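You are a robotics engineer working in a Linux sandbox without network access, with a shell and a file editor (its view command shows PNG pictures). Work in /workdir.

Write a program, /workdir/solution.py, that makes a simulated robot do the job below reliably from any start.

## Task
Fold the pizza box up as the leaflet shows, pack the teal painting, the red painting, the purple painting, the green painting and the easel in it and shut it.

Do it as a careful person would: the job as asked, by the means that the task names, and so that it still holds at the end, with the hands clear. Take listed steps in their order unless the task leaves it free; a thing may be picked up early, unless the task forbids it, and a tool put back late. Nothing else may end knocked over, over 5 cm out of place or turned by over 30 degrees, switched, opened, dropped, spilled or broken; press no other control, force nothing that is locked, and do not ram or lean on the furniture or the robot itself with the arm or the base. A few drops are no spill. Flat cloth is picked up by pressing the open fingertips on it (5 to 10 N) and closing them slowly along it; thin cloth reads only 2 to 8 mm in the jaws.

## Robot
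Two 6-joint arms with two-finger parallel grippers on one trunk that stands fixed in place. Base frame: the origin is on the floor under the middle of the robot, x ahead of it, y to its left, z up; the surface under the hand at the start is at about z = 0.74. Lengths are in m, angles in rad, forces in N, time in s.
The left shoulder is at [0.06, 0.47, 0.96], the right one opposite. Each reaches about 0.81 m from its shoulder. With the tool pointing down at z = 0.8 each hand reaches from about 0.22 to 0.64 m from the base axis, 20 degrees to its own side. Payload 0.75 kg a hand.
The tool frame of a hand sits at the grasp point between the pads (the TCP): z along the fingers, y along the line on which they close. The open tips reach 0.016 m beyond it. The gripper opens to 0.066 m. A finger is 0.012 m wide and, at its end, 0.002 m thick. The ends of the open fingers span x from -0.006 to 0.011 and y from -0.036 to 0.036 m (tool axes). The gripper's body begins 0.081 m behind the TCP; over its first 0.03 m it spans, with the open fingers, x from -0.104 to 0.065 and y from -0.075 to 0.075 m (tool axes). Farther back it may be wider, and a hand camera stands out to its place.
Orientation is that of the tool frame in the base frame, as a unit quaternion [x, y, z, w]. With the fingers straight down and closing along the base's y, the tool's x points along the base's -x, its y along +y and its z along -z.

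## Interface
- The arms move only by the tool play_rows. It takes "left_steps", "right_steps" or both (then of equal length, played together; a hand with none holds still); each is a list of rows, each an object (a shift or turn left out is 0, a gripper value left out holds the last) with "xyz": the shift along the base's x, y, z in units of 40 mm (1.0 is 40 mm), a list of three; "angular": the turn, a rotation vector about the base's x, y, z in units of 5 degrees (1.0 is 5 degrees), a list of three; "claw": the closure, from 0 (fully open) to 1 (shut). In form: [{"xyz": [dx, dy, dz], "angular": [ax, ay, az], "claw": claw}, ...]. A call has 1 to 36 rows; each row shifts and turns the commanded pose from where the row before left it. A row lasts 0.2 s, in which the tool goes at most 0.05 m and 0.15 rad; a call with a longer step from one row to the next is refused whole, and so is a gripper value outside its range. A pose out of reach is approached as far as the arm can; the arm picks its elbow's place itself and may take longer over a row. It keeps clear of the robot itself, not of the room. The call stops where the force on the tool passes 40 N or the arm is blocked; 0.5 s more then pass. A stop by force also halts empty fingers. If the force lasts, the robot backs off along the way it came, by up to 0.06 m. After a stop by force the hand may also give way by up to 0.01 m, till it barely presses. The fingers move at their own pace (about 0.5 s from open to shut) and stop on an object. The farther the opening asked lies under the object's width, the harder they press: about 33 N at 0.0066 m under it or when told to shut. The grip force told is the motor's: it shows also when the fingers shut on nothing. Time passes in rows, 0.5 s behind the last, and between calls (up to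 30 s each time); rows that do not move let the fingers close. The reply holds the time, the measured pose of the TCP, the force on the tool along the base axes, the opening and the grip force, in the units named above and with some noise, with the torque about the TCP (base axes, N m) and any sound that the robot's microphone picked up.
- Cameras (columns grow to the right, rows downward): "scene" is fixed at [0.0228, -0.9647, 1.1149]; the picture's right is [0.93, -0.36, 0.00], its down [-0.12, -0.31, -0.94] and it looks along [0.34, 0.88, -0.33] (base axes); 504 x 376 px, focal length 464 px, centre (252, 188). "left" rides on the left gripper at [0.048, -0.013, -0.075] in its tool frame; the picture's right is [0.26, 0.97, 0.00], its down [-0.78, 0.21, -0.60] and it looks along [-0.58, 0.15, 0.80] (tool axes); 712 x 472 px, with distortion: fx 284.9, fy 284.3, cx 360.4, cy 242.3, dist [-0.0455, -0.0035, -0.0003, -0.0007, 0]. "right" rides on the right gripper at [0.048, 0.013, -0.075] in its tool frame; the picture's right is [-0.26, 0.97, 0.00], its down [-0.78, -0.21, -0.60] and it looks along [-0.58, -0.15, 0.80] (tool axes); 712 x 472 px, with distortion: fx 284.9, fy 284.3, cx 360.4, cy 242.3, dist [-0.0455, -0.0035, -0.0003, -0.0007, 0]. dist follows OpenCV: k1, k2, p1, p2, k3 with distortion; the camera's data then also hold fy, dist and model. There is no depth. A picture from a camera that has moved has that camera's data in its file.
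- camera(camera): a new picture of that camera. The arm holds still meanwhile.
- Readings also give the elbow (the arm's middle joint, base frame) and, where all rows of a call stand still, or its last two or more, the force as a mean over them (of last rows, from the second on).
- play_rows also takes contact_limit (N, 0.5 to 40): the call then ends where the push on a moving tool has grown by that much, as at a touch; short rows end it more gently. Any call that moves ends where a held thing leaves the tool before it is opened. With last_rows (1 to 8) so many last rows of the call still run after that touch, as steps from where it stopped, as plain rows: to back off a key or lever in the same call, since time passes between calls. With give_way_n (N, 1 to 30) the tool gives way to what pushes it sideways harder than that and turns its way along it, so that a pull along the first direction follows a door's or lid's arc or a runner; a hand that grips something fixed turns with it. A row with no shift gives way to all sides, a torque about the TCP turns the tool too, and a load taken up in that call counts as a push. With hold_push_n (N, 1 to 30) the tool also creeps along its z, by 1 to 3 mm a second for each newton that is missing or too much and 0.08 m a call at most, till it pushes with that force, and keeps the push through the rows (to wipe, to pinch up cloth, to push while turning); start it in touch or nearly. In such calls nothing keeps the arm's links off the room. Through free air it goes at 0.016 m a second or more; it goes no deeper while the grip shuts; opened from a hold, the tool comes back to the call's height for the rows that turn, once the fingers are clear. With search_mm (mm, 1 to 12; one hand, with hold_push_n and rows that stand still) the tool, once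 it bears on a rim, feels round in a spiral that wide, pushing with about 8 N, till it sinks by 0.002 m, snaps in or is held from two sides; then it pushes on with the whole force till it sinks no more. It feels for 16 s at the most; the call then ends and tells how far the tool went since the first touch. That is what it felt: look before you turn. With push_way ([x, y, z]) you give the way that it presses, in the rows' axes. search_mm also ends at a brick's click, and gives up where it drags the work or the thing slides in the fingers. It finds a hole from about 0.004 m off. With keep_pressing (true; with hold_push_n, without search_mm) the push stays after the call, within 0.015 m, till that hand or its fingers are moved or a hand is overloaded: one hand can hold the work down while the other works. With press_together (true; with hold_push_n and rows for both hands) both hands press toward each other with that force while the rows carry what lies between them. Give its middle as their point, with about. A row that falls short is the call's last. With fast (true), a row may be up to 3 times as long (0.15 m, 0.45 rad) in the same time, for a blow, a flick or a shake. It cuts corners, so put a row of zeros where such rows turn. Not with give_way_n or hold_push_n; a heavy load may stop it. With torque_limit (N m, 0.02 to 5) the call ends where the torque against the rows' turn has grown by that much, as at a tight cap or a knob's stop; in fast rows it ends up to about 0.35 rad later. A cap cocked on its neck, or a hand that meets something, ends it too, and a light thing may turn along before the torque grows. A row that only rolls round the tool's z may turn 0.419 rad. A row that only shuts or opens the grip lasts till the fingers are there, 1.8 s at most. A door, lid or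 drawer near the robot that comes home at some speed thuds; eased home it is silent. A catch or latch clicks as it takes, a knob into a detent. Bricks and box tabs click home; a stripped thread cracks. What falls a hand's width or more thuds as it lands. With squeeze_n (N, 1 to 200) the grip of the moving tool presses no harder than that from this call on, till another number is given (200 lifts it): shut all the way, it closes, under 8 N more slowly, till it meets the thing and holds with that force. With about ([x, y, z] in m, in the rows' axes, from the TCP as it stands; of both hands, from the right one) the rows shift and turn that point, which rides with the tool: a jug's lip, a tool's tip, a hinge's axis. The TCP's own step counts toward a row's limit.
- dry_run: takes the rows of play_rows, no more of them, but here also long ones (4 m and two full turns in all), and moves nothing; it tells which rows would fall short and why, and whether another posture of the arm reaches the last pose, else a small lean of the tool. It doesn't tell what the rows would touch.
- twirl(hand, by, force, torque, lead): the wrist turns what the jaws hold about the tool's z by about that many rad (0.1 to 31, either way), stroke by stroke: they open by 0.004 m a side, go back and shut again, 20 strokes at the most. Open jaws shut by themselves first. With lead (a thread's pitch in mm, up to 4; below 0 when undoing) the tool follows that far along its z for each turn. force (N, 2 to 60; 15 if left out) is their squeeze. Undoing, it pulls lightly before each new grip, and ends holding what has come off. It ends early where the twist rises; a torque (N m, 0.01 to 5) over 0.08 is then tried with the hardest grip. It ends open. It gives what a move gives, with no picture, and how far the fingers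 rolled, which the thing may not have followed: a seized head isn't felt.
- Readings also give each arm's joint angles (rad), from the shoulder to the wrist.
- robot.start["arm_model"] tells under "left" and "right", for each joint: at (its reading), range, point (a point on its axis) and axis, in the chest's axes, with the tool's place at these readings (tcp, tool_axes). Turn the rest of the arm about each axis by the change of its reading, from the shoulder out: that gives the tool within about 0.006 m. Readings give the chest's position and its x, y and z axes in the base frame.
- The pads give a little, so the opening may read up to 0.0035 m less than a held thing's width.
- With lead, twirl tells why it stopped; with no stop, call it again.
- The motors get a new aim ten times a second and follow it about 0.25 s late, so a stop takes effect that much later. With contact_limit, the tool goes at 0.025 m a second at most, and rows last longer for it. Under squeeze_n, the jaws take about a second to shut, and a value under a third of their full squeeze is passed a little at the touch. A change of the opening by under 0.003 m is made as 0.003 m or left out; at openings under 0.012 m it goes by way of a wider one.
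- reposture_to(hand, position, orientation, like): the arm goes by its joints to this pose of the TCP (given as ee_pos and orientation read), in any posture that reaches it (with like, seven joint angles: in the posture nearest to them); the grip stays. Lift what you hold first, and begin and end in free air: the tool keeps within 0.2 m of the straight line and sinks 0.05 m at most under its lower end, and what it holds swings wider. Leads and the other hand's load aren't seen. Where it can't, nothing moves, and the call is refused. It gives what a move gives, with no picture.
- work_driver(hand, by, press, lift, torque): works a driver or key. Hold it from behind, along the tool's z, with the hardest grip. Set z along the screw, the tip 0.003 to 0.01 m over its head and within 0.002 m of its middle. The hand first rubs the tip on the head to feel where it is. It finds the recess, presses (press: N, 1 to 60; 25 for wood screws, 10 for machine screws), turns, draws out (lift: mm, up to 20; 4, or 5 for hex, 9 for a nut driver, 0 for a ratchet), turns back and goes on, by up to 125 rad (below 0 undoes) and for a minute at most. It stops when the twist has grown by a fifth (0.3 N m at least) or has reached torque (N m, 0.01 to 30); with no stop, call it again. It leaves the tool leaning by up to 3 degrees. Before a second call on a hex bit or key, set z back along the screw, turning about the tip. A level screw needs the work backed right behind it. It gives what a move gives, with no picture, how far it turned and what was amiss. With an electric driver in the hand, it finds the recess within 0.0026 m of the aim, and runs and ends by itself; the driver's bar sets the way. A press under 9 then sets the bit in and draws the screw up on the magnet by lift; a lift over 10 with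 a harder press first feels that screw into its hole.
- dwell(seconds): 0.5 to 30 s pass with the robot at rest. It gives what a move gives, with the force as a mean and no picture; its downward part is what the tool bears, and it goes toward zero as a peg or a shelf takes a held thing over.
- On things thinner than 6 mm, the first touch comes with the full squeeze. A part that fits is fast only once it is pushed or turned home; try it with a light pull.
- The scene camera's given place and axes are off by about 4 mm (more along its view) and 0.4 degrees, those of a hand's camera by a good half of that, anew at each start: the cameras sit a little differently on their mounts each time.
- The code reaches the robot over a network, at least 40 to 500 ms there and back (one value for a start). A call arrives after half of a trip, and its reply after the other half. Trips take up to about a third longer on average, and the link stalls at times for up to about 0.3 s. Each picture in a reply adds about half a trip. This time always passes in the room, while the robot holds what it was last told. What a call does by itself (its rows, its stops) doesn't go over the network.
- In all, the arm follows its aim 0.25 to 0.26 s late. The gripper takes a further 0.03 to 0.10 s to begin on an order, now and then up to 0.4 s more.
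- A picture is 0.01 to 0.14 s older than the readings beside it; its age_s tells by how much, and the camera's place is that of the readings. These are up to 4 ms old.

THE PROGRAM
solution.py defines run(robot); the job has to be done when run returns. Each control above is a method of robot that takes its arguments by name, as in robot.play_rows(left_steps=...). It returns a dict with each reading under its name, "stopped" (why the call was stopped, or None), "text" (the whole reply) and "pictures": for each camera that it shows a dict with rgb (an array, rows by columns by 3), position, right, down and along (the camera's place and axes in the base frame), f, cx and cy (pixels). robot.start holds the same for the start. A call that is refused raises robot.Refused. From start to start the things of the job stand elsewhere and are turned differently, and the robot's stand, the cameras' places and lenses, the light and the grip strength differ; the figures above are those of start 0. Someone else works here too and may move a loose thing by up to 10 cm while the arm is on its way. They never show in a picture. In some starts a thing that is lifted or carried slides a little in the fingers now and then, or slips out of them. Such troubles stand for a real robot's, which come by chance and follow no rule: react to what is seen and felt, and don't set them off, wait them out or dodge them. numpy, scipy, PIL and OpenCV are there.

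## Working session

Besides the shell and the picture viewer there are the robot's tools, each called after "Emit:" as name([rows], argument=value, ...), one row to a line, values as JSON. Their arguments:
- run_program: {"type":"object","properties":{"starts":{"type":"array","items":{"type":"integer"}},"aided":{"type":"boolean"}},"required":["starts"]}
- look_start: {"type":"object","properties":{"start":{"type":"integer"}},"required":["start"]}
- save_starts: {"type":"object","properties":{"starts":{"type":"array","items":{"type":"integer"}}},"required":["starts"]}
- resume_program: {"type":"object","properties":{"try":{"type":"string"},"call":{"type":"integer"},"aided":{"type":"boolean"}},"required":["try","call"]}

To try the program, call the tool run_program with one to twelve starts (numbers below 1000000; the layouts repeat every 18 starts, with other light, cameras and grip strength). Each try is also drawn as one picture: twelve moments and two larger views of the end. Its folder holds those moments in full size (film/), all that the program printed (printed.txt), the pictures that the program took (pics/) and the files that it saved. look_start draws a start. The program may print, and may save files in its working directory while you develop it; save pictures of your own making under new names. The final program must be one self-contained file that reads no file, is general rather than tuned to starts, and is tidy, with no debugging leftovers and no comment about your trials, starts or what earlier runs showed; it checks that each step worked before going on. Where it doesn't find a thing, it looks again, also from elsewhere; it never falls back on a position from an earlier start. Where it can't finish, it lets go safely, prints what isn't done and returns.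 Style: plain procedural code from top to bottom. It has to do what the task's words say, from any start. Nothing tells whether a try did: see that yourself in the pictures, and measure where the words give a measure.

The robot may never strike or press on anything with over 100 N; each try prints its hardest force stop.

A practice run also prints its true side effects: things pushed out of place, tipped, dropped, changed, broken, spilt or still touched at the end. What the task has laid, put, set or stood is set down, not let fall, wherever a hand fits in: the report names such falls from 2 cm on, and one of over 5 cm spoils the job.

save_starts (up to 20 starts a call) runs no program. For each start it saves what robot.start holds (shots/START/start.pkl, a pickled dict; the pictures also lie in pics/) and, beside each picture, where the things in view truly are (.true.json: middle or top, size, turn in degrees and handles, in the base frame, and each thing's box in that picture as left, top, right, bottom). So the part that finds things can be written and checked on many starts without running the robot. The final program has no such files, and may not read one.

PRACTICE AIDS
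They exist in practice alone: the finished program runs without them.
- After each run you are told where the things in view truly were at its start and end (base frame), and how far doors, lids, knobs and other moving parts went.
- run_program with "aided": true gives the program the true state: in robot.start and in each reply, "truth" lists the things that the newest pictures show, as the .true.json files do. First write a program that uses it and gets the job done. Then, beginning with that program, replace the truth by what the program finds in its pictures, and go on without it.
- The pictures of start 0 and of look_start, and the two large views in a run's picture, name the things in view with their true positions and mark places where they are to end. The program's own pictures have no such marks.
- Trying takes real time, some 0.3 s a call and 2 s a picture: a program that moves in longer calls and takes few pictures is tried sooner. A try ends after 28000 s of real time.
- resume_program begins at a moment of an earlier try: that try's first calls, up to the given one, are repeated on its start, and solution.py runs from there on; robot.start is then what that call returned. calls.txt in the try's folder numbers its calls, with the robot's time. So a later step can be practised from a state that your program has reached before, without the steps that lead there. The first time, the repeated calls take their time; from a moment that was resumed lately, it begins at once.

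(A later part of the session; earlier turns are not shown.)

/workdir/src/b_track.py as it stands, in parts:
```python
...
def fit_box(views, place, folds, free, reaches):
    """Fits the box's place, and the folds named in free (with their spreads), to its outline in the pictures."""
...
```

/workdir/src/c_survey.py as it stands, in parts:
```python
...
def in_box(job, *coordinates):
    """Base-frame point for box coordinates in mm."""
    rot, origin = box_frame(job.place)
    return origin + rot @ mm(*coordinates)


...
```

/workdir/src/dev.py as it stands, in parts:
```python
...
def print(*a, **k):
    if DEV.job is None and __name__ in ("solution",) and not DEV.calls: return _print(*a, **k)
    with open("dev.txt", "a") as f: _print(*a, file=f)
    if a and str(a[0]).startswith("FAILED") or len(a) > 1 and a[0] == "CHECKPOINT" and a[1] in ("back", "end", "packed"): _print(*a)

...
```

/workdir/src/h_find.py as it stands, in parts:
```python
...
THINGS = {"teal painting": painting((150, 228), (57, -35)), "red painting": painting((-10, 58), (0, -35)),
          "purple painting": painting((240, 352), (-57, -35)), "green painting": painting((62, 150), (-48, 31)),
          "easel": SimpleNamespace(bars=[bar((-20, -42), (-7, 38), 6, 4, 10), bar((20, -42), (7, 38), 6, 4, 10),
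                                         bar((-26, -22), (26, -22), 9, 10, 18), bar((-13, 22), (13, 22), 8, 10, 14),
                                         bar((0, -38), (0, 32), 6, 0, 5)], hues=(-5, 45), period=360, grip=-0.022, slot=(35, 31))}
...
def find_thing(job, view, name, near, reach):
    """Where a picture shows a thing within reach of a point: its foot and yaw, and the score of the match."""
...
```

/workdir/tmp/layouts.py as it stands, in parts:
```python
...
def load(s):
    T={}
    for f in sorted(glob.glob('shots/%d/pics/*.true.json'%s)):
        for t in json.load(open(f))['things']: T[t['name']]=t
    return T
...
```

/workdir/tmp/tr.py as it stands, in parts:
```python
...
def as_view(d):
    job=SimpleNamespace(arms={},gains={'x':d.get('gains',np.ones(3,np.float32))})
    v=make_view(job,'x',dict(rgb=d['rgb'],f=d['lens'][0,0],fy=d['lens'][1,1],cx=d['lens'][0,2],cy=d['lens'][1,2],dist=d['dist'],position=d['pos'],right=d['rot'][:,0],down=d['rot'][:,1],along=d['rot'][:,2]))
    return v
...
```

```bash
cd /workdir && cat src/e_fold.py
```

```text
# ---------------------------------------------------------------- folding flaps

WIDTHS = {"side": 0.0482, "wing": 0.0392, "flap": 0.0407, "front": 0.0481, "top": 0.0067, "inner": 0.0463}


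def ray(angle):
    return np.array([np.cos(np.radians(angle)), np.sin(np.radians(angle))])


def edge_of(job, name):
    """Distance and angle, seen from a flap's crease, of the edge by which the flap is lifted."""
    names = {"top": ("top", "inner"), "front": ("front", "top")}.get(name, (name,))
    angles = np.cumsum([job.folds[part] for part in names])
    edge = sum(WIDTHS[part.split()[-1]] * ray(angle) for part, angle in zip(names, angles))
    return np.linalg.norm(edge), np.degrees(np.arctan2(edge[1], edge[0]))


def crease_frame(job, name, along):
    """At a point of a crease (along: mm in the flat blank): the point on the card's inner face, the direction
    out toward the panel as if it were not folded, and the parent's inner normal."""
    panel = PANELS[name]
    rot, shift = panel_frames(job.place, job.folds)[panel.parent]
    point = panel.pivot + np.abs(panel.axis) * along / 1000 + [0, 0, CARD / 2]
    return rot @ point + shift, rot @ np.cross(EZ, panel.axis), rot[:, 2]


def across(out, up, lean, sign, pitch=0.0, skew=0.0):
    """Tool rotation with the jaws closing along out (the tool's y times sign), the hand leaning inward by lean
    and along the crease by pitch. skew turns the low corner of the outer fingertip inward."""
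    rot = deg(up, -skew * sign * np.sign(pitch)) @ np.column_stack([np.cross(sign * out, -up), sign * out, -up])
    return deg(np.cross(out, up), lean) @ rot @ deg(EY, pitch)


def tip_lever(rot, finger, opening):
    """From the TCP to the inner edge of a fingertip (finger: +1 or -1 along the tool's y), where that is lowest."""
    return rot @ [0.004 - 0.005 * np.clip(rot[2, 0] / 0.1, -1, 1), finger * opening / 2, TIP]


def by_finger(point, rot, finger, opening, force=np.zeros(3)):
    """The pose that puts a fingertip at a point, where it pushes with a force."""
    lever = tip_lever(rot, finger, opening)
    return pose(point - lever, rot, opening, np.r_[force, np.cross(lever, force)])


def bend_for(rest):
    """How far a crease has to be bent to come to rest at an angle."""
    return rest / 0.66 + 11


def jaw_for(width, inset, angle, lean):
    """The opening at which the outer finger holds a flap at an angle, the inner one standing inset from the crease."""
    angle, lean = np.radians([angle, lean])
    edge = np.array([inset + width * np.cos(angle) + CARD / 2 * np.sin(angle),
                     width * np.sin(angle) - CARD / 2 * (1 + np.cos(angle))])
    by_edge = edge @ [np.cos(lean), np.sin(lean)] - 0.087 * max(edge @ [-np.sin(lean), np.cos(lean)], 0)
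    if angle - lean < 1:
        return by_edge
    return max(by_edge, (CARD / 2 * (1 + np.cos(angle)) + inset * np.sin(angle)) / np.sin(angle - lean))


def stance(job, name, along, inset, hold):
    """Where the right hand's inner fingertip stands on a flap's parent, the outer one being beyond the flap."""
    crease, out, up = crease_frame(job, name, along)
    return SimpleNamespace(tip=crease - inset * out, out=out, up=up, hold=hold, trim=0.0, drag=0.0, lean=0.0)


def at(stand, lean, opening, press=0.0, push=0.0, height=0.0, roll=0):
    """The pose in a stance; the hand presses down and pushes inward with the given forces. roll: the lean's trend."""
    force = -(min(press - roll * stand.drag, press + 3, 24) + stand.trim * min(press / 10, 1)) * stand.up - push * stand.out
    height += 0.002 * np.sin(np.radians(max(lean, 0)))     # the fingertip rolls onto its back edge
    return by_finger(stand.tip + height * stand.up, across(stand.out, stand.up, lean, *stand.hold, 4), -stand.hold[0],
                     opening, force)


def anchor(job, stand):
    """Moves the stance to where the inner fingertip has come to stand, and notes the hand's lean."""
    arm = job.arms["right"]
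    pos, rot = true_pose(arm)
    slip = pos + tip_lever(rot, -stand.hold[0], arm.opening) - stand.tip
    stand.tip = stand.tip + slip - (slip @ stand.up) * stand.up
    stand.lean = np.degrees(np.arctan2(rot[:, 2] @ stand.out, -rot[:, 2] @ stand.up))


def trim(job, stand, press):
    """Corrects the downward force of a roll by the reading, which has to stay clear of the robot's force stop."""
    force = job.arms["right"].force
    wanted = min(press - stand.drag, np.sqrt(max(28 ** 2 - force[:2] @ force[:2], 300)))
    stand.trim = np.clip(stand.trim + (0.4 if wanted > force[2] else 0.8) * (wanted - force[2]), -14, 10)


def roomiest(options, room_of):
    """The first option that leaves an arm enough room, or else the one that leaves most: that room and the option."""
    rooms = []
    for option in options:
        rooms.append(room_of(option))
        if rooms[-1] > 0.12:
            break
    return max(rooms), options[int(np.argmax(rooms))]


def best_hold(job, paths_for, pitches=(0, -10, 10, -20, 20, -30, 30), other=None, hand="right"):
    """The way round of the jaws and the least pitch of the hand that leave the arm room, and that room."""
    options = []
    for pitch in pitches:
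        for sign in (1, -1):
            room = ease_of(job.arms[hand], paths_for((sign, pitch)), other)
            options.append((min(room, 0.12) - abs(pitch) / 300 + room / 100, (sign, pitch), room))
        if max(options)[2] > 0.12:
            break
    return max(options)[1:]


def with_jaws(path, opening=None, less=0.0):
    """The same poses with another jaw command."""
    return [pose(p.pos, p.rot, max(p.opening - less, 0) if opening is None else opening, p.wrench) for p in path]


def late_jaws(path):
    """The jaws answer sooner than the arm, so they get their commands a row later."""
    return [pose(p.pos, p.rot, q.opening, p.wrench) for p, q in zip(path + path[-1:], path[:1] + path)]


def press_down(job, stand, lean, opening, press, clear):
    """Sets the inner fingertip on the parent."""
    above, ways = at(stand, lean, opening, height=0.005), [at(stand, lean, opening, height=h) for h in (clear, clear / 2)]
    for way in ways:
        way.pos += min(clear / 6, 0.008) * stand.out
    move(job, "right", *ways, above, step=0.01)
    settle(job, "right", above)
    move(job, "right", at(stand, lean, opening), *[at(stand, lean, opening, press)] * 2, step=0.004, free=False)
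    stand.drag = friction_at(job.arms["right"], stand.tip, at(stand, 5, opening), at(stand, 20, opening))[2]


def let_go(job, stand, lean, opening, clear):
    """Lets a flap spring back while the inner fingertip still holds the box down, and lifts the hand off."""
    arm = job.arms["right"]
    for _ in range(2):
        press = 6 if job.reply["stopped"] else 15
        anchor(job, stand)
        start = at(stand, stand.lean, min(arm.opening + 0.003, JAW), press, roll=-1)
        path = [start] + between(start, at(stand, lean, opening, press - 2, roll=-1), 0.0025)
        if play(job, {"right": late_jaws(path + between(path[-1], at(stand, lean, opening), 0.005))}, free=False):
            break
    pos, rot = true_pose(arm)
    move(job, "right", pose(pos + 0.003 * EZ, rot, arm.opening), pose(pos + clear * unit(EZ - rot[:, 2]), rot, arm.opening),
         step=0.012, squeeze_n=200)


def span_of(width, inset, angle, lean):
    """The opening after a roll to lean, if the flap's edge does not slip on the finger."""
    lean, rise = np.radians(lean), width * np.sin(np.radians(angle))
    bend = np.arcsin(min((rise + inset * np.sin(lean)) / width, 0.93))
    return inset * np.cos(lean) + width * np.cos(bend)


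def pry_stroke(job, name, along, hold, stages):
    """Lifts a flap that lies flat, or nearly: the outer fingertip takes its edge along by friction, as the hand
    rolls inward. stages: for each part of the roll its last lean, the squeeze and the inward push."""
    arm, (width, angle), lean, press = job.arms["right"], edge_of(job, name), -3, 24
    stand = stance(job, name, along, JAW - 0.004 - width * np.cos(np.radians(angle)), hold)
    press_down(job, stand, lean, JAW, 8, width * np.sin(np.radians(angle)) + 0.012)
    stand.tip = stand.tip - 0.003 * stand.out
    play(job, {"right": with_jaws([at(stand, lean, JAW - 0.005, 8, 3)] * 4, JAW - 0.007)}, free=False, squeeze_n=8)
    anchor(job, stand)
    for share in (0.6, 0.85, 1):
        play(job, {"right": with_jaws([at(stand, lean, arm.opening, share * press, share * 4)] * 2, JAW - 0.007)}, free=False)
        stand.trim -= max(arm.force[2] - share * press - 1, 0)
    inset = arm.opening - width * np.cos(np.radians(angle))
    for end, squeeze, push in stages:
        path = [at(stand, k, span_of(width, inset, angle, k + 3), press, push, roll=np.clip((k + 3) / 2, 0, 1))
                for k in np.r_[lean, lean, np.arange(lean, end, 1.0 if end < 15 else 1.4), end, end, end]]
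        done = play(job, {"right": with_jaws(path, less=0.014)}, free=False, squeeze_n=squeeze)
        if not done or arm.opening < path[-1].opening - 0.011:
            say2(job, "slip %d" % end)
            break
        trim(job, stand, 28)
        lean = end
    else:
        path = [at(stand, k, arm.opening, 16, 2, roll=-1) for k in np.linspace(lean, lean / 3, 6)]
        play(job, {"right": with_jaws(path, arm.opening - 0.004)}, free=False, squeeze_n=6)
    let_go(job, stand, lean / 3, JAW, 0.045)


def lift_stroke(job, name, along, hold):
    """One fingertip presses on the parent, the other finger lies against the flap's edge, and the hand rolls inward."""
    arm, (width, angle), lean, press = job.arms["right"], edge_of(job, name), 40, 18
    rise, inset = width * np.sin(np.radians(angle)), min(JAW - 0.005 - jaw_for(width, 0, angle, 0), 0.024)
    opening = min(jaw_for(width, inset, angle, 0) + 0.005, JAW)
    stand = stance(job, name, along, inset, hold)
    press_down(job, stand, -1, opening, press - 3, rise + 0.012)
    play(job, {"right": with_jaws([at(stand, -1, opening - 0.004, press, 2)] * 5, opening - 0.012)}, free=False, squeeze_n=6)
    inset = arm.opening - width * np.cos(np.radians(angle))
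    for leans in np.array_split(np.r_[-1, np.arange(0, lean + 1, 2.5)], 2):
        path = [at(stand, k, span_of(width, inset, angle, k), press, 3, roll=np.clip(k / 2, 0, 1)) for k in leans]
        path = [pose(p.pos, p.rot, p.opening - np.interp(k, [10, 27.5], [0.006, 0.003]), p.wrench) for k, p in zip(leans, path)]
        if not play(job, {"right": path}, free=False, squeeze_n=10):
            break
        trim(job, stand, press + 2)
    say2(job, "lift %.0f" % (path[-1].opening * 1e3))
    let_go(job, stand, lean - 15, min(max(inset + width + 0.002, arm.opening + 0.004), JAW), 0.05)


def hook_stroke(job, name, along, hold, goal):
    """With one fingertip on the parent, the other pulls the standing flap over to the goal angle."""
    (width, angle), lean, press = edge_of(job, name), 42, 17
    inset = min(JAW - 0.005 - jaw_for(width, 0, angle, 0), width + 0.002)
    opening = min(jaw_for(width, inset, angle, 0) + 0.005, JAW)
    stand = stance(job, name, along, inset, hold)
    press_down(job, stand, 0, opening, press, width + 0.012)
    for part in np.split(np.linspace(0, 1, 25)[1:], 3):
        stages = [(lean * min(1.3 * t, 1), angle + t * (goal - angle), t < 0.8) for t in part]
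        path = [at(stand, k, min(jaw_for(width, inset, bent, k), opening), press, roll=roll) for k, bent, roll in stages]
        if not play(job, {"right": late_jaws(path)}, free=False):
            break
        trim(job, stand, press + 4)
    take_reply(job, job.robot.dwell(seconds=4))
    say2(job, "hook %.0f op %.1f" % (goal, path[-1].opening * 1e3))
    let_go(job, stand, 15, min(jaw_for(width, inset, 68, 15), JAW), 0.06)


def roll_hold(job, name, along, inset, lean, opening, **options):
    """best_hold for a stroke that rolls the hand to a lean."""
    def trial(hold):
        stand = stance(job, name, along, inset, hold)
        return [at(stand, 0, JAW, height=0.08), at(stand, -4, JAW), at(stand, lean, opening)]

    return best_hold(job, trial, **options)


def next_stroke(job, name, along, tries, goal):
    """The hold and the stroke that suit the angle at which a flap rests. tries: strokes that did not move it."""
    (width, angle), effort = edge_of(job, name), (1, 1.18, 0.8, 1.35)[tries % 4]
    if angle < 18:
        shares = (((0.5, 0.65), (7, 1), (14, 1), (22, 0.8), (31, 0.55)) if angle < 3.5
                  else ((2, 0.5), (11, 0.7), (21, 0.62), (32, 0.45)))
        stages = [(lean, share * effort * 0.7 / width, max(11 * share * effort - 4.5, 4)) for lean, share in shares]
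        for part in (stages, stages[:-1]):
            hold, room = roll_hold(job, name, along, 0.062 - width, part[-1][0], 0.055, **({"pitches": (0,)} if angle < 3.5 else {}))
            if room > 0:
                break
        return hold, room, lambda: pry_stroke(job, name, along, hold, part)
    if angle < 42:
        hold, room = roll_hold(job, name, along, 0.02, 40, 0.045)
        return hold, room, lambda: lift_stroke(job, name, along, hold)
    hold, room = roll_hold(job, name, along, width - 0.005, 42, 0.02)
    return hold, room, lambda: hook_stroke(job, name, along, hold, goal)


def moved(job, place, **folds):
    """The job as it would be with the box at another place, or folded otherwise."""
    return SimpleNamespace(**{**vars(job), "place": np.array(place, float), "folds": {**job.folds, **folds}})


def flap_room(job, name, along):
    """The arm's room in the worst of the strokes that raise a flap."""
    return min(next_stroke(moved(job, job.place, **{name: angle}), name, along, 0, 0)[1] for angle in (0, 10, 30, 60))


def locate_flap(job, name, along, angles, spread):
    """Measures the box and the angle of a flap, from these first guesses, from above the place of the next stroke.
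    A flap that stands is seen from farther inside, so that its edge shows against the table."""
    inset = 0.06 if min(angles) > 45 else 0.012
    hover = at(stance(job, name, along, inset, next_stroke(job, name, along, 0, 0)[0]), 0, JAW, height=0.09)
    loose = {side: 2.0 for side in ("far side", "near side") if job.folds[side] > 45 and job.folds["front"] < 45}
    locate(job, hover, [{name: angle} for angle in angles], {**loose, name: spread})
    return edge_of(job, name)[1]


def raise_flap(job, name, along, target, home=None):
    """Lifts a flap in strokes, and over-bends it, until it rests at the target angle.
    home: where to carry the box if the arm has no room."""
    goal, last, tries, hooks = bend_for(target) + 12, -9, 0, 0
    for _ in range(20):
        guesses = (job.folds[name],) if last < 0 else (55, 80, 95) if hooks else (3, 15, 30) if name == "top" else (5, 30, 55, 85)
        angle = locate_flap(job, name, along, guesses, 0.5 if last < 0 else 25)
        if angle > target - 4 - 2 * max(hooks - 1, 0) and (hooks or target < 60):
            return
        hold, room, stroke = next_stroke(job, name, along, tries, goal)
        if room < 0.02 and home is not None and np.abs((job.place - home) / [0.008, 0.02, 0.05]).max() > 1:
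            carry_box(job, home)
            continue
        tries = tries + 1 if angle < last + 2 else 0
        goal += min(target - angle, 4) / 0.66 if hooks else 0
        hold, room, stroke = next_stroke(job, name, along, tries, goal)
        print("--", name, hold, round(room, 2))
        if room < -0.1 or tries > 8:
            break
        last, hooks = angle, hooks + (angle >= 42)
        swing(job, "right", at(stance(job, name, along, 0.012, hold), 0, JAW, height=0.09))
        stroke()
    raise Failed("the %s could not be folded up" % name)


def on_panel(job, name, along, angle, reach, hold, opening, press=0.0):
    """The pose with the jaws on either face of a flap at an angle, the fingertips reach from the crease."""
    crease, out, up = crease_frame(job, name, along)
    rot = across(out, up, angle - 90, *hold)
    radial = reach * (np.cos(np.radians(angle)) * out + np.sin(np.radians(angle)) * up)
    lever = rot @ [0.004, 0, TIP]
    return pose(crease - up * CARD / 2 + radial - lever, rot, opening, np.r_[-press * EZ, np.cross(lever - radial, -press * EZ)])


def clear_of_board(job, place, front):
    """A place, moved away from the board until the box is clear of it up to the y of front in the box frame."""
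    place, rim = np.array(place, float), np.array([(x, y, 0) for x in np.linspace(-0.105, 0.105, 22) for y in (front - 0.05, front)])
    while off_board(job, rim @ box_frame(place)[0].T + box_frame(place)[1]).min() < 0:
        place[1] -= 0.002
    return place


def carry_box(job, place):
    """Takes the box by a standing side wall and slides it to a place (x, y, yaw)."""
    name = "far side" if job.folds["far side"] > 60 else "near side"
    width, angle = edge_of(job, name)[0], np.clip(job.folds[name], 75, 95)
    front = placed(SKIN, stacked_frames(np.zeros(3), job.folds))[:, 1].max() + 0.01
    stops = [moved(job, clear_of_board(job, job.place + t * (place - job.place), front)) for t in (0.25, 0.5, 0.75)] + [moved(job, place)]

    def grip(stop, hold, opening, reach=width - 0.02):
        return on_panel(stop, name, -20, angle, reach, hold, opening)

    hold, room = best_hold(job, lambda hold: [grip(job, hold, 0, width + 0.02)] + [grip(stop, hold, 0) for stop in [job] + stops])
    for _ in range(3):
        locate(job, grip(job, hold, JAW, width + 0.045))
        swing(job, "right", grip(job, hold, JAW, width + 0.045))
        move(job, "right", grip(job, hold, 0.05, width + 0.015), grip(job, hold, 0.045), step=0.012)
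        play(job, {"right": [grip(job, hold, 0.0)] * 8}, free=False, squeeze_n=25)
        held = job.arms["right"].opening > 0.001
        if held:
            move(job, "right", *[grip(stop, hold, 0.0) for stop in stops], step=0.01, free=False)
            job.place = np.array(place, float)
        move(job, "right", grip(job, hold, 0.04), grip(job, hold, 0.04, width + 0.03), step=0.01, squeeze_n=200)
        if held:
            return
    raise Failed("the box could not be taken by its wall")


def hold_down(job, hand, spots, press, tilts, headings=(0,), other=None):
    """Presses the box to the table with the shut fingertips, at the first of the spots (x, y) that leaves the arm room.
    The hand leans back by one of the tilts, toward its shoulder turned by one of the headings."""
    def point(spot, tilt, heading, height, force=0):
        tip = in_box(job, *spot, 3)
        away = tip - job.arms[hand].points[1]
        rot = deg(EZ, np.degrees(np.arctan2(away[1], away[0])) + heading) @ deg(EY, -tilt) @ DOWN
        return by_finger(tip + height * EZ, rot, 0, 0.0, -force * EZ)

    room, hold = roomiest([(spot, tilt, heading) for tilt in tilts for spot in spots for heading in headings],
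                          lambda hold: ease_of(job.arms[hand], [point(*hold, 0.05), point(*hold, 0)], other))
    swing(job, hand, point(*hold, 0.05))
    move(job, hand, point(*hold, 0.005), step=0.012)
    move(job, hand, point(*hold, 0), point(*hold, 0, press), step=0.004, free=False)
    say2(job, "hold %s %.2f" % (hold, room), hand)


def lift_off(job, hand, height=0.08):
    arm = job.arms[hand]
    pos, rot = true_pose(arm)
    move(job, hand, pose(pos + 0.002 * EZ, rot, arm.opening), pose(pos + height * EZ, rot, arm.opening), step=0.012)


def on_ear(job, name, angle, sign, opening, depth):
    """The pose with the jaws on either face of an ear at an angle, the fingertips depth below its upper edge.
    The hand is upright, and so draws the side wall upright."""
    side, end = (1 if "far" in name else -1), (1 if "front" in name else -1)
    rot, angle = box_frame(job.place)[0], np.radians(angle)
    radial = rot @ [-side * np.sin(angle), end * np.cos(angle), 0]
    tip = in_box(job, side * 97.5, end * 88.2, 47.8) + 0.031 * radial - depth * EZ
    return by_finger(tip, np.column_stack([-sign * radial, sign * np.cross(EZ, radial), -EZ]), 0, opening)


def ear_path(job, name):
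    """The way round of the jaws for an ear, and the main poses of its folding."""
    paths = {sign: [on_ear(job, name, 0, sign, 0, -0.04)] + [on_ear(job, name, angle, sign, 0, 0.016) for angle in range(0, 146, 29)]
             for sign in (1, -1)}
    sign = max(paths, key=lambda sign: ease_of(job.arms["right"], paths[sign]))
    return sign, paths[sign]


def fold_ear(job, name, goal):
    """Takes an ear by its faces and turns it in to the goal angle, and back to where it will rest."""
    arm, start, sign = job.arms["right"], job.folds[name], ear_path(job, name)[0]
    swing(job, "right", on_ear(job, name, start, sign, 0.05, -0.04))
    move(job, "right", on_ear(job, name, start, sign, 0.05, 0.016), step=0.012)
    play(job, {"right": [on_ear(job, name, start, sign, 0.0, 0.016)] * 6}, free=False, squeeze_n=25)
    play(job, {"right": [on_ear(job, name, angle, sign, 0.0, 0.016) for angle in np.r_[np.arange(start, goal, 5), goal, goal]]},
         free=False)
    take_reply(job, job.robot.dwell(seconds=3))
    say2(job, "turned")
    held = arm.opening > 0.001
    play(job, {"right": [on_ear(job, name, angle, sign, 0.0, 0.016) for angle in np.r_[np.arange(goal, 85, -6), 85]]
               + [on_ear(job, name, 83, sign, 0.024, 0.016)] * 3}, free=False, squeeze_n=200)
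    move(job, "right", on_ear(job, name, 83, sign, 0.024, -0.04), step=0.012)
    job.folds[name] = 84.0 if held else start


def folding_place(job):
    return clear_of_board(job, (0.398, -0.25, np.radians(-2)), 0.218)


def bring_box(job, place):
    """Carries the box to a place, unless it is near enough to it; tells if it did."""
    far = np.abs((job.place - place) / [0.012, 0.015, 0.07]).max() > 1
    if far:
        carry_box(job, place)
    return far


def fold_sides(job):
    """Both side walls up. The first is folded where the blank lies; by it the box is carried to a better place."""
    first, along = max(((name, along) for along in (0, 40, -40) for name in ("far side", "near side")),
                       key=lambda choice: min(flap_room(job, *choice), 0.15) - abs(choice[1]) / 800)
    raise_flap(job, first, along, 87)
    bring_box(job, folding_place(job))
    raise_flap(job, "near side" if first == "far side" else "far side", 0, 87, folding_place(job))


def fold_ears(job):
    """All four ears in, while the left hand holds the blank down."""
    place = clear_of_board(job, (0.387, -0.245, np.radians(3)), 0.212)
    for names, spots in ((("far front ear", "far back ear", "near back ear"), [(-50, 176)]),
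                         (("near front ear",), [(70, 183), (40, 183)])):
        for _ in range(3):
            todo = [name for name in names if job.folds[name] < 70]
            if not todo:
                break
            overview(job, free={"far side": 2, "near side": 2})
            if bring_box(job, place):
                overview(job, free={"far side": 2, "near side": 2})
            park(job, "right")
            hold_down(job, "left", spots, 15, (30, 35, 40, 44), (0, -8, -16, -25),
                      balls_along(job.arms["right"], ear_path(job, todo[0])[1]))
            for name in todo:
                fold_ear(job, name, 145)
            lift_off(job, "left")
            park(job, "left")
        if any(job.folds[name] < 70 for name in names):
            raise Failed("an ear could not be folded in")
```

```bash
cd /workdir && (dmesg 2>/dev/null | tail -5); cat /sys/fs/cgroup/memory.events 2>/dev/null; cat /sys/fs/cgroup/memory.max /sys/fs/cgroup/memory.peak 2>/dev/null; free -m; ls -la --time-style=full-iso runs/106_start21/ runs/106_start2[02]/dev.txt runs/106_start29/dev.txt; ls -la --time-style=full-iso runs/106_start21/pics | tail -4; df -h /workdir /tmp | cat; du -sh runs
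```

```text
               total        used        free      shared  buff/cache   available
Mem:            3984         318        3730          13         118        3666
Swap:              0           0           0
-rw-r--r-- 1 agent agent 22053 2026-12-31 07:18:22.892500022 +0000 runs/106_start20/dev.txt
-rw-r--r-- 1 agent agent 20890 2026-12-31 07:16:46.113857041 +0000 runs/106_start22/dev.txt
-rw-r--r-- 1 agent agent 19139 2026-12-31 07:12:48.400515044 +0000 runs/106_start29/dev.txt

runs/106_start21/:
total 1568
drwxr-xr-x   4 agent agent    4096 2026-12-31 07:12:12.976516635 +0000 .
drwxr-xr-x 149 agent agent    4096 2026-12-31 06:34:36.012617993 +0000 ..
-rw-r--r--   1 agent agent   18087 1970-01-01 00:00:00.000000000 +0000 calls.txt
-rw-r--r--   1 agent agent   16540 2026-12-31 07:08:47.120525880 +0000 dev.txt
drwxr-xr-x   2 agent agent    4096 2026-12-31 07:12:12.808516642 +0000 film
-rw-r--r--   1 agent agent 1406243 1970-01-01 00:00:00.000000000 +0000 film.png
drwxr-xr-x   2 agent agent   12288 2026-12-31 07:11:30.976518521 +0000 pics
-rw-r--r--   1 agent agent      74 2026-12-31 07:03:00.138119936 +0000 printed.txt
-rw-r--r--   1 agent agent  120349 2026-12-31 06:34:06.867245013 +0000 solution.py
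-rw-r--r-- 1 agent agent    281 1970-01-01 00:00:00.000000000 +0000 895_right.json
-rw-r--r-- 1 agent agent 423888 1970-01-01 00:00:00.000000000 +0000 895_right.png
-rw-r--r-- 1 agent agent    281 1970-01-01 00:00:00.000000000 +0000 896_right.json
-rw-r--r-- 1 agent agent 423127 1970-01-01 00:00:00.000000000 +0000 896_right.png
Filesystem      Size  Used Avail Use% Mounted on
/dev/vda        252G   11G   71G  13% /
/dev/vda        252G   11G   71G  13% /
8.4G	runs
```

```bash
cd /workdir && cat src/f_hem.py; cat tmp/tr.py; cat tmp/vw.py
```

```text
# ---------------------------------------------------------------- the front wall

def on_inner(front, top, inner, reach):
    """(y, z) in the box frame of a point on the inner wall's outer face, reach from its crease."""
    angles = np.cumsum([front, top, inner])
    return (mm(91.5, 1.5) + WIDTHS["front"] * ray(angles[0]) + WIDTHS["top"] * ray(angles[1]) + reach * ray(angles[2])
            + CARD / 2 * ray(angles[2] - 90))


def from_front(job, hold, tip, opening=0.0, force=(0, 0), lean=42, along=0):
    """The left hand's pose, leaning out over the front wall, with the lower fingertip at (y, z) in the box frame."""
    box_rot = box_frame(job.place)[0]
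    return by_finger(in_box(job, along, *(1000 * tip)), across(box_rot[:, 1], EZ, -lean, *hold), hold[0], opening,
                     box_rot @ np.r_[0, force])


def fingertip(job, hand, finger):
    """(y, z) in the box frame of a fingertip's inner edge."""
    pos, rot = true_pose(job.arms[hand])
    box_rot, origin = box_frame(job.place)
    return (box_rot.T @ (pos + tip_lever(rot, finger, job.arms[hand].opening) - origin))[1:]


def scoop(job, lean):
    """The left hand's way in, and its path from there, on which the lower finger swings the front wall upright.
    While that wall lies on the table, the finger gets under the inner wall, close to their crease."""
    def point(angle, radius, force=0.0):
        return from_front(job, (1, 0), mm(91.5, 1.5) + radius * ray(angle), JAW, force * ray(angle + 90), lean, -40)

    lying = job.folds["front"] < 18
    first = 5 + job.folds["front"] if lying else max(job.folds["front"] - 25, 10)
    radii, last = ((0.064, 0.058), 99) if lying else ((0.042, 0.036), 90)
    under, out = point(first, radii[0]), box_frame(job.place)[0][:, 1]
    way = [pose(under.pos + ahead * out + up * EZ, under.rot, JAW) for ahead, up in ((0.06, 0.07), (0.043, 0.011), (0.02, 0.006), (0, 0))]
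    return way, [point(angle, np.interp(angle, [15, 60], radii), np.interp(angle, [first, first + 25], [0, 4]))
                 for angle in np.r_[np.arange(first, last, 3), last, last]]


def lay(job, lean):
    """The left hand's main poses as its upper finger lays the inner wall over the ears, while the lower one
    keeps the front wall upright."""
    def point(y, z, opening, force, pitch):
        return from_front(job, (1, pitch), mm(y, z) + opening * ray(-lean), opening, force, lean, -68)

    wide, narrow = mm(38, 28) / ray(lean)[0]
    return [point(175, 64, wide, (0, 0), 0), point(120, 64, wide, (-1, 0), -4), point(80, 63, wide, (-5, -2), -10),
            point(56, 60, wide, (-4, -6), -10), point(65, 50, narrow, (-4, -8), -10), point(65, 46, narrow, (-3, -10), -10)]


def lay_over(job):
    """While the right hand holds the floor down, the left one creases the front wall, lays the inner wall over the ears
    and keeps it there. Tells if its fingertips have come to rest on those two walls."""
    room, lean = roomiest((41, 45, 49), lambda lean: min(ease_of(job.arms["left"], lay(job, lean)),
                                                         ease_of(job.arms["left"], scoop(job, lean)[1][::8])))
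    print("scoop", lean, room)
    way, path = scoop(job, lean)
    hold_down(job, "right", [(-10, -35)], 22, (20,))
    swing(job, "left", way[0])
    done = move(job, "left", *way[1:], step=0.012)
    say2(job, "start", "left")
    done = done and play(job, {"left": path}, free=False)
    say2(job, "scooped", "left")
    if done:
        retreat = [from_front(job, (1, 0), mm(y, z), JAW, lean=lean, along=x) for x, y, z in ((-40, 125, 64), (-50, 215, 66))]
        move(job, "left", *retreat, lay(job, lean)[0], step=0.008)
        say2(job, "back", "left")
    for point in lay(job, lean)[1:]:
        done = done and move(job, "left", point, step=0.003, free=False)
        say2(job, "over", "left")
    lift_off(job, "right", 0.09)
    return done and 0.036 < fingertip(job, "left", -1)[1] < 0.068


def straddle(job, angle, gap, press, height=0.0):
    """The right hand's pose with one fingertip on the inner wall, which has turned by angle in all, and the other
    finger before the front wall. At first the hand leans away from the left one."""
    lean, pitch = (np.interp(angle, [185, 205, 230], values) for values in ((-12, -3, 10), (20, 20, 8)))
    tip = on_inner(90, 90, angle - 180, 0.036)
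    stand, span = stance(job, "front", 48, 0, (1, pitch)), mm(93, 50) - tip
    stand.tip = in_box(job, 48, *(1000 * tip))
    opening = max(span @ ray(lean) - 0.087 * max(span @ ray(lean + 90), 0), span[0] / ray(lean)[0]) + gap
    return at(stand, lean, min(opening, JAW), press, height=height)


def back_off(job, hand):
    """Draws a hand back along its fingers, and a little up."""
    pos, rot = true_pose(job.arms[hand])
    move(job, hand, pose(pos + 0.005 * EZ - 0.004 * rot[:, 2], rot), pose(pos + 0.01 * EZ - 0.09 * rot[:, 2], rot), step=0.012)


def slide_tabs_in(job):
    """With the two walls shut in its jaws, the right hand slides down along them, which takes the tabs into their slots."""
    arm = job.arms["right"]
    play(job, {"right": with_jaws([straddle(job, 270, 0, 8)] * 5, 0)}, free=False, squeeze_n=200)
    say2(job, "shut")
    pos, rot = true_pose(arm)
    for squeeze, press in ((9, 8), (9, 14), (9, 20), (12, 25)):
        if job.clicked or fingertip(job, "right", -1)[1] < 0.008:
            break
        pos[2] = true_pose(arm)[0][2]
        play(job, {"right": [pose(pos, rot, 0.0, np.r_[-press * EZ, 0, 0, 0])] * 5}, free=False, squeeze_n=squeeze)
        say2(job, "slide %d" % press)


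def squeeze_wall(job):
    """The right hand takes the inner wall over from the left, and draws it against the front wall."""
    def turning(first, last, gaps, press):
        return {"right": [straddle(job, angle, np.interp(angle, [first, last - 5], gaps), min(angle - 182, press))
                          for angle in np.r_[np.arange(first, last, 2.5), last, last]]}

    arm = job.arms["right"]
    swing(job, "right", straddle(job, 185, 0.016, 0, 0.045))
    move(job, "right", straddle(job, 185, 0.016, 0, 0.008), step=0.012)
    done = play(job, turning(185, 205, (0.016, 0), 8), free=False, squeeze_n=25)
    say2(job, "205")
    back_off(job, "left")
    done = done and play(job, turning(205, 271, (-0.002, -0.002), 8), free=False)
    say2(job, "271")
    if done and 0.007 < arm.opening < 0.024 and fingertip(job, "right", -1)[1] < 0.032:
        slide_tabs_in(job)
    pos, rot = true_pose(arm)
    pos, inward = pos + 0.003 * EZ, -box_frame(job.place)[0][:, 1]
    play(job, {"right": [pose(pos, rot, min(arm.opening + wider, JAW)) for wider in (0.005, 0.011, 0.017, 0.017)]}, free=False, squeeze_n=200)
    if not job.clicked:
        move(job, "right", pose(pos + 0.02 * EZ + 0.005 * inward, rot, JAW), pose(pos + 0.06 * EZ + 0.02 * inward, rot, JAW), step=0.006)
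    lift_off(job, "right")


def press_tabs(job, along):
    """Presses on the top of the front wall, so that the tabs go all the way into their slots."""
    def point(height, force=0):
        rot = box_frame(job.place)[0] @ deg(EY, -15) @ deg(EZ, 90) @ DOWN
        return by_finger(in_box(job, along, 86, 52) + height * EZ, rot, 0, 0.0, -force * EZ)

    swing(job, "right", point(0.04))
    move(job, "right", point(0.006), step=0.012)
    settle(job, "right", point(0.006))
    for force in (10, 19, 24, 28):
        done = move(job, "right", point(0, force), step=0.004, free=False)
        say2(job, "tabs %d" % force)
        if not done or job.arms["right"].force[2] > 27 or abs(fingertip(job, "right", 0)[1] - 0.052) > 0.006:
            break
    lift_off(job, "right", 0.05)


def locate_front(job, states, spread):
    """Measures the box, and how its front wall, the wall's top and the inner wall rest, from these first guesses."""
    hover = at(stance(job, "front", 0, 0.0, (1, 0)), 0, JAW, height=0.11)
    locate(job, hover, [dict(zip(("front", "top", "inner"), state)) for state in states], dict(front=spread, top=spread))


def fold_front(job):
    """The front wall up, and its top and the inner wall rolled over the ears until the tabs sit in their slots."""
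    home, sprung = (90, 82, 98), [(0, 32, 1), (10, 60, 2), (30, 45, 3), (50, 45, 10), (51, 52, 58)]
    if job.folds["top"] < 25:
        raise_flap(job, "top", 0, 31, folding_place(job))
        checkpoint(job, "top")
    job.clicked = False
    for _ in range(5):
        bring_box(job, clear_of_board(job, (0.372, -0.235, 0), 0.18))
        locate_front(job, [[job.folds[name] for name in ("front", "top", "inner")]], 2)
        if lay_over(job):
            job.folds.update(front=90.0, top=65.0, inner=30.0)
            squeeze_wall(job)
        else:
            back_off(job, "left")
        park(job, "left")
        locate_front(job, [home] if job.clicked else [home] + sprung, 0.5 if job.clicked else 10)
        for along in (0, 50, -50):
            if job.folds["front"] > 75:
                press_tabs(job, along)
            if job.clicked:
                job.folds.update(dict.fromkeys(("front", "top", "inner", "far side", "near side", "far front ear", "near front ear"), 89.5))
                return
        if job.folds["front"] > 75:
            locate_front(job, sprung[3:], 5)
    raise Failed("the tabs did not click into their slots")
import sys,glob,time
sys.path.insert(0,'/workdir')
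from solution import *
def as_view(d):
    job=SimpleNamespace(arms={},gains={'x':d.get('gains',np.ones(3,np.float32))})
    v=make_view(job,'x',dict(rgb=d['rgb'],f=d['lens'][0,0],fy=d['lens'][1,1],cx=d['lens'][0,2],cy=d['lens'][1,2],dist=d['dist'],position=d['pos'],right=d['rot'][:,0],down=d['rot'][:,1],along=d['rot'][:,2]))
    return v
def draw(v,place,folds):
    im=v.rgb[...,::-1].copy(); ch,px,n=silhouette(v,stacked_frames(place,folds)); off,found=find_edges(v,px,n,3)
    for p,o,f in zip(px,off,found): cv2.circle(im,tuple(np.round(p).astype(int)),1,(0,255,0) if f and abs(o)<1.3 else (0,0,255),-1)
    return im
if __name__=='__main__':
  rng=np.random.default_rng(0); ims=[]
  for run in sys.argv[1:]:
    for d in pickle.load(open(glob.glob('/workdir/runs/%s*/views.pkl'%run)[0],'rb')):
        if 'true' not in d: continue
        v=as_view(d); tp,tf=d['true']; pf=d['folds']
        name=max(CREASES,key=lambda n:abs(tf[n]-pf[n]))
        if abs(tf[name]-pf[name])<1: name='far side'
        t0=time.time(); p0=tp+rng.normal(size=3)*[0.008,0.008,0.04]
        fits=[fit_box([v],p0,{**tf,name:a},{name:25},(32,16,8,4,3)) for a in (5,30,55,80)]
        f=max(fits,key=lambda f:f.score)
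        print(run,d['call'],name,'%.0f -> %.0f'%(tf[name],f.folds[name]),'err',(f.place-tp)*[1e3,1e3,57.3],'doubt',f.doubt*[1e3,1e3,57.3,1],f.count,'%.2f'%f.share,[(round(g.folds[name]),round(g.score)) for g in fits],'%.1fs'%(time.time()-t0))
        ims.append(draw(v,f.place,f.folds))
  ims=ims[::max(len(ims)//6,1)][:6]
  cv2.imwrite('a.png',np.vstack([np.hstack(ims[i:i+2]) for i in range(0,len(ims)-1,2)]))
from tr import *
run=sys.argv[1]; calls=[int(c) for c in sys.argv[2].split(',')]; name=sys.argv[3] if len(sys.argv)>3 else None
tiles=[]
for d in pickle.load(open('/workdir/runs/%s/views.pkl'%run,'rb')):
    if d['call'] in calls:
        v=as_view(d); im=cv2.resize(v.rgb[...,::-1],(534,354)); cv2.putText(im,str(d['call']),(5,20),0,0.7,(0,255,255),2)
        if name:
            e=evidence(v,[n for n in THINGS if n.startswith(name)][0]); e=np.clip(e*190+64,0,255).astype(np.uint8)
            im=np.vstack([im,cv2.resize(np.repeat(e[...,None],3,2),(534,354))])
        tiles.append(im)
while len(tiles)%3: tiles.append(tiles[0]*0)
cv2.imwrite('a.png',np.vstack([np.hstack(tiles[i:i+3]) for i in range(0,len(tiles),3)]))
```

```bash
cd /workdir && cat tmp/ed.py; cat mk.sh; grep -n "views.pkl" tmp/*.py | cut -c1-140 | tail -20; for s in 20 22 29 35 50 51; do echo == $s; grep -A60 "CHECKPOINT packed" runs/106_start$s/dev.txt | grep -E "overview|ABORT|pressed|CHECK" | cut -c1-150; done
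```

```text
def sub(path, a, b):
    s=open(path).read(); assert s.count(a)==1, (path, a, s.count(a)); open(path,'w').write(s.replace(a,b))
def cut(path, first, last, new):
    """replace from the line starting with first up to (not including) the text last (None: end)"""
    s=open(path).read(); i=s.index(first); j=len(s) if last is None else s.index(last, i+1); open(path,'w').write(s[:i]+new+s[j:])
#!/bin/bash
# usage: mk.sh exp.py [checkpoint.pkl | runfolder call]
cd /workdir
{ cat src/[a-c]_*.py; cat src/[e-y]_*.py 2>/dev/null; cat src/dev.py
if [ -n "$3" ]; then python3 -c "
import pickle,base64
print('CK = %r' % base64.b64encode(pickle.load(open('runs/$2/cks.pkl','rb'))[$3]).decode())"
elif [ -n "$2" ]; then echo "CK = '$(base64 -w0 $2)'"; else echo "CK = None"; fi
cat $1; } > solution.py
python3 -m py_compile solution.py
tmp/fake.py:10:if len(sys.argv)>3: T=pickle.load(open('/workdir/runs/%s/views.pkl'%sys.argv[3],'rb'))[25]['truth']
tmp/fb.py:3:  ds=pickle.load(open('/workdir/runs/%s/views.pkl'%run,'rb')); vs=[]; ims=[]
tmp/fg.py:4:    for d in pickle.load(open('/workdir/runs/%s/views.pkl'%run,'rb')):
tmp/mkset.py:8:    views={d['call']:d for d in pickle.load(open(run+'/views.pkl','rb'))}; cks=pickle.load(open(run+'/cks.pkl','rb'))
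tmp/ov.py:4:d=pickle.load(open(glob.glob('/workdir/runs/%s*/views.pkl'%sys.argv[1])[0],'rb')); ims=[]
tmp/port.py:4:V=[v for v in pickle.load(open('runs/007_start16/views.pkl','rb'))[-10:] if v['camera']=='left']
tmp/rect.py:4:    d=[v for v in pickle.load(open('/workdir/runs/%s/views.pkl'%r,'rb')) if v['camera']=='left'][-2:]
tmp/t4.py:3:for f in sorted(glob.glob('/workdir/runs/*/views.pkl')):
tmp/t6.py:4:vs=pickle.load(open('/workdir/runs/081_start0/views.pkl','rb'))
tmp/te.py:4:runs=[r for r in sorted(glob.glob('/workdir/runs/09[45]_*')) if os.path.exists(r+'/views.pkl')]
tmp/te.py:7:    V=pickle.load(open(run+'/views.pkl','rb'))
tmp/te2.py:3:runs=[r for r in sorted(glob.glob('/workdir/runs/09[45]_*')) if os.path.exists(r+'/views.pkl')]
tmp/te2.py:16:    V=pickle.load(open(run+'/views.pkl','rb'))
tmp/tr.py:15:    for d in pickle.load(open(glob.glob('/workdir/runs/%s*/views.pkl'%run)[0],'rb')):
tmp/vw.py:4:for d in pickle.load(open('/workdir/runs/%s/views.pkl'%run,'rb')):
tmp/wb.py:5:    if not os.path.exists(run+'/views.pkl'): continue
tmp/wb.py:6:    V=pickle.load(open(run+'/views.pkl','rb'))
tmp/wb2.py:11:    if not os.path.exists(run+'/views.pkl'): continue
tmp/wb2.py:12:    V=pickle.load(open(run+'/views.pkl','rb'))
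tmp/wb2.py:18:V=pickle.load(open('/workdir/runs/095_start35/views.pkl','rb'))
== 20
CHECKPOINT packed call 930 t 2252 354 -181 y2 t0 | be83,83 w88,93,71 L28,17
932 overview 352 -181 y1 err [ 2.4  0.7 -0.2] n173 s0.64 d0.8 b 25/28 l 20/17 f 71/71
934 overview 350 -181 y1 err [-0.1  0.7  0.1] n382 s0.84 d0.4 b 26/28 l 19/17 f 72/71
FORCED ABORT
962 overview 349 -172 y2 err [3.9 0.6 0.2] n135 s0.68 d1.0 b 95/50 l 82/41 f 72/71
964 overview 345 -172 y2 err [-0.2  0.3  0.1] n374 s0.89 d0.6 b 49/50 l 42/41 f 72/71
990 pressed b87 a182 f85 rho-4 gap-21.1 c [60.4 46.1] e [82.2  2.2] B [-102.7   32.4] FL [10.3 18.2] FR [-2.1  8.9] box [1.8 7. ] t 0
996 overview 347 -163 y3 err [ 0.3 -0.1 -0.1] n150 s0.89 d0.6 b 86/88 l 92/95 f 72/85
CHECKPOINT end call 998 t 2462 351 -164 y3 t0 | be89,89 w88,91,85 L88,95
== 22
CHECKPOINT packed call 948 t 2245 347 -180 y1 t0 | be84,84 w96,96,76 L34,8
950 overview 351 -183 y0 err [ 1.3  0.8 -0. ] n355 s0.98 d0.5 b 32/34 l 11/8 f 75/76
FORCED ABORT
978 overview 345 -170 y0 err [-0.4  0.8  0. ] n216 s0.83 d0.5 b 92/49 l 83/39 f 76/76
CHECKPOINT end call 980 t 2344 344 -167 y1 t0 | be86,86 w96,96,76 L49,39
== 29
CHECKPOINT packed call 827 t 1965 358 -181 y2 t0 | be84,85 w94,95,66 L35,7
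829 overview 353 -182 y0 err [ 2.6  0.6 -0.2] n166 s0.62 d0.6 b 30/35 l 12/7 f 63/66
831 overview 351 -181 y1 err [0.2 0.6 0.2] n361 s0.79 d0.5 b 33/35 l 9/7 f 65/66
858 pressed b88 a182 f85 rho-4 gap-17.8 c [63.8 45.4] e [82.2  1.9] B [-102.8   30.8] FL [ 9.  17.8] FR [-2.6 11.6] box [-1.   5.9] t 0
864 overview 349 -174 y1 err [-0.5 -0.2  0.1] n148 s0.93 d0.6 b 85/88 l 91/95 f 65/85
CHECKPOINT end call 866 t 2073 357 -174 y2 t0 | be90,90 w94,94,85 L88,95
== 35
CHECKPOINT packed call 893 t 2099 343 -182 y1 t0 | be84,85 w96,97,66 L34,7
895 overview 348 -178 y1 err [-0.2  1.7  0.1] n222 s0.83 d0.5 b 32/34 l 10/7 f 66/66
FORCED ABORT
921 overview 346 -169 y1 err [-0.5  1.3 -0.1] n184 s0.78 d0.7 b 95/48 l 82/38 f 65/66
CHECKPOINT end call 923 t 2191 341 -172 y1 t0 | be86,86 w96,97,66 L48,38
== 50
CHECKPOINT packed call 894 t 2043 338 -192 y0 t0 | be84,84 w95,94,72 L34,7
896 overview 346 -185 y1 err [-1.3  1.7  0.7] n194 s0.87 d0.9 b 31/34 l 10/7 f 74/72
FORCED ABORT
924 overview 349 -179 y1 err [4.7 1.2 0. ] n204 s0.72 d0.5 b 109/49 l 74/39 f 60/72
CHECKPOINT end call 926 t 2137 334 -185 y1 t0 | be86,86 w95,94,72 L49,39
== 51
CHECKPOINT packed call 857 t 2004 362 -178 y2 t0 | be85,85 w94,94,74 L38,-0
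859 overview 366 -181 y1 err [ 3.7  1.4 -0.3] n184 s0.69 d0.6 b 33/38 l 6/-0 f 72/74
861 overview 362 -182 y2 err [-0.2  1.2  0.4] n349 s0.81 d0.5 b 37/38 l 1/-0 f 74/74
FORCED ABORT
889 overview 360 -166 y1 err [-0.5  1.1 -0.1] n118 s0.73 d0.7 b 81/49 l 95/38 f 74/74
CHECKPOINT end call 891 t 2107 360 -163 y2 t0 | be86,86 w94,94,74 L49,38
```

```bash
cd /workdir/tmp && cat > lidc.py <<'EOT'
from tr import *
import pickle
tiles=[]
for s,c in ((22,978),(35,921),(50,924),(51,889),(20,962),(20,996),(29,864),(30,None),(42,None),(43,None)):
    V=pickle.load(open('/workdir/runs/106_start%d/views.pkl'%s,'rb'))
    d=[d for d in V if d['camera']=='right' and (c is None or d['call']==c)][-1]; del V
    v=as_view(d); out=[]
    for b,l in ((89,91),(85,75),(70,60),(52,52),(49,39),(40,20)):
        f=fit_box([v],d['place'],{**d['folds'],'back':b,'lid':l},dict(back=10,lid=4,flap=4),(32,16,8,4,3))
        out.append('%d/%d s%.2f sc%.0f'%(f.folds['back'],f.folds['lid'],f.share,f.score))
    job=SimpleNamespace(place=d['true'][0],board=np.array([0.45,0.3,0]))
    sc=[find_thing(job,v,n,in_box(job,*THINGS[n].slot,3),0.02).score for n in THINGS]
    print(s,d['call'],'true %.0f/%.0f'%(d['true'][1]['back'],d['true'][1]['lid']),out,np.round(sc,2).tolist())
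    tiles.append(cv2.resize(v.rgb[...,::-1],(474,314)))
tiles=tiles[:9]
cv2.imwrite('a.png',np.vstack([np.hstack(tiles[i:i+3]) for i in range(0,9,3)]))
EOT
python3 lidc.py
```

```text
22 978 true 49/39 ['82/91 s0.55 sc48', '96/80 s0.61 sc85', '82/60 s0.34 sc-11', '44/51 s0.54 sc58', '47/39 s0.94 sc276', '47/39 s0.93 sc276'] [0.94, 0.83, 0.95, 0.97, 0.52]
35 921 true 48/38 ['94/91 s0.52 sc52', '95/81 s0.78 sc153', '94/82 s0.62 sc117', '50/51 s0.41 sc16', '45/40 s0.84 sc210', '45/40 s0.84 sc210'] [0.93, 0.84, 0.86, 0.96, 0.48]
50 924 true 49/39 ['84/97 s0.67 sc90', '108/73 s0.72 sc157', '115/62 s0.39 sc5', '87/8 s0.47 sc40', '49/39 s0.58 sc98', '41/21 s0.45 sc34'] [0.91, 0.78, 0.95, 0.96, 0.51]
51 889 true 49/38 ['85/91 s0.58 sc50', '107/73 s0.57 sc54', '74/60 s0.24 sc-51', '35/66 s0.39 sc6', '47/39 s0.67 sc134', '36/19 s0.44 sc30'] [0.93, 0.86, 0.96, 0.97, 0.46]
20 962 true 50/41 ['86/93 s0.67 sc83', '107/73 s0.67 sc79', '83/60 s0.29 sc-25', '95/81 s0.68 sc97', '48/42 s0.88 sc211', '49/41 s0.77 sc186'] [0.91, 0.83, 0.95, 0.97, 0.57]
20 996 true 88/95 ['86/91 s0.89 sc139', '96/74 s0.53 sc57', '86/58 s0.83 sc121', '86/97 s0.82 sc118', '49/39 s0.27 sc-58', '39/19 s0.27 sc-53'] [-0.14, -0.24, -0.13, -0.23, -0.0]
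29 864 true 88/95 ['85/91 s0.93 sc141', '106/70 s0.52 sc45', '120/60 s0.57 sc61', '85/11 s0.54 sc83', '42/38 s0.27 sc-50', '58/19 s0.28 sc-46'] [-0.12, -0.22, -0.11, -0.3, 0.0]
30 1027 true 88/95 ['86/91 s0.95 sc160', '90/81 s0.76 sc106', '107/69 s0.78 sc122', '86/17 s0.74 sc137', '91/78 s0.71 sc133', '27/19 s0.32 sc-24'] [-0.21, -0.26, -0.12, -0.31, 0.0]
42 880 true 88/95 ['86/91 s0.92 sc130', '88/89 s0.92 sc115', '89/88 s0.93 sc121', '88/50 s0.54 sc50', '54/39 s0.41 sc15', '40/20 s0.40 sc12'] [-0.33, -0.33, -0.1, -0.32, -0.0]
43 895 true 88/95 ['86/90 s0.99 sc189', '90/81 s0.83 sc138', '89/81 s0.84 sc141', '106/68 s0.76 sc119', '56/39 s0.61 sc84', '40/19 s0.51 sc59'] [-0.2, -0.26, -0.12, -0.31, 0.0]
```

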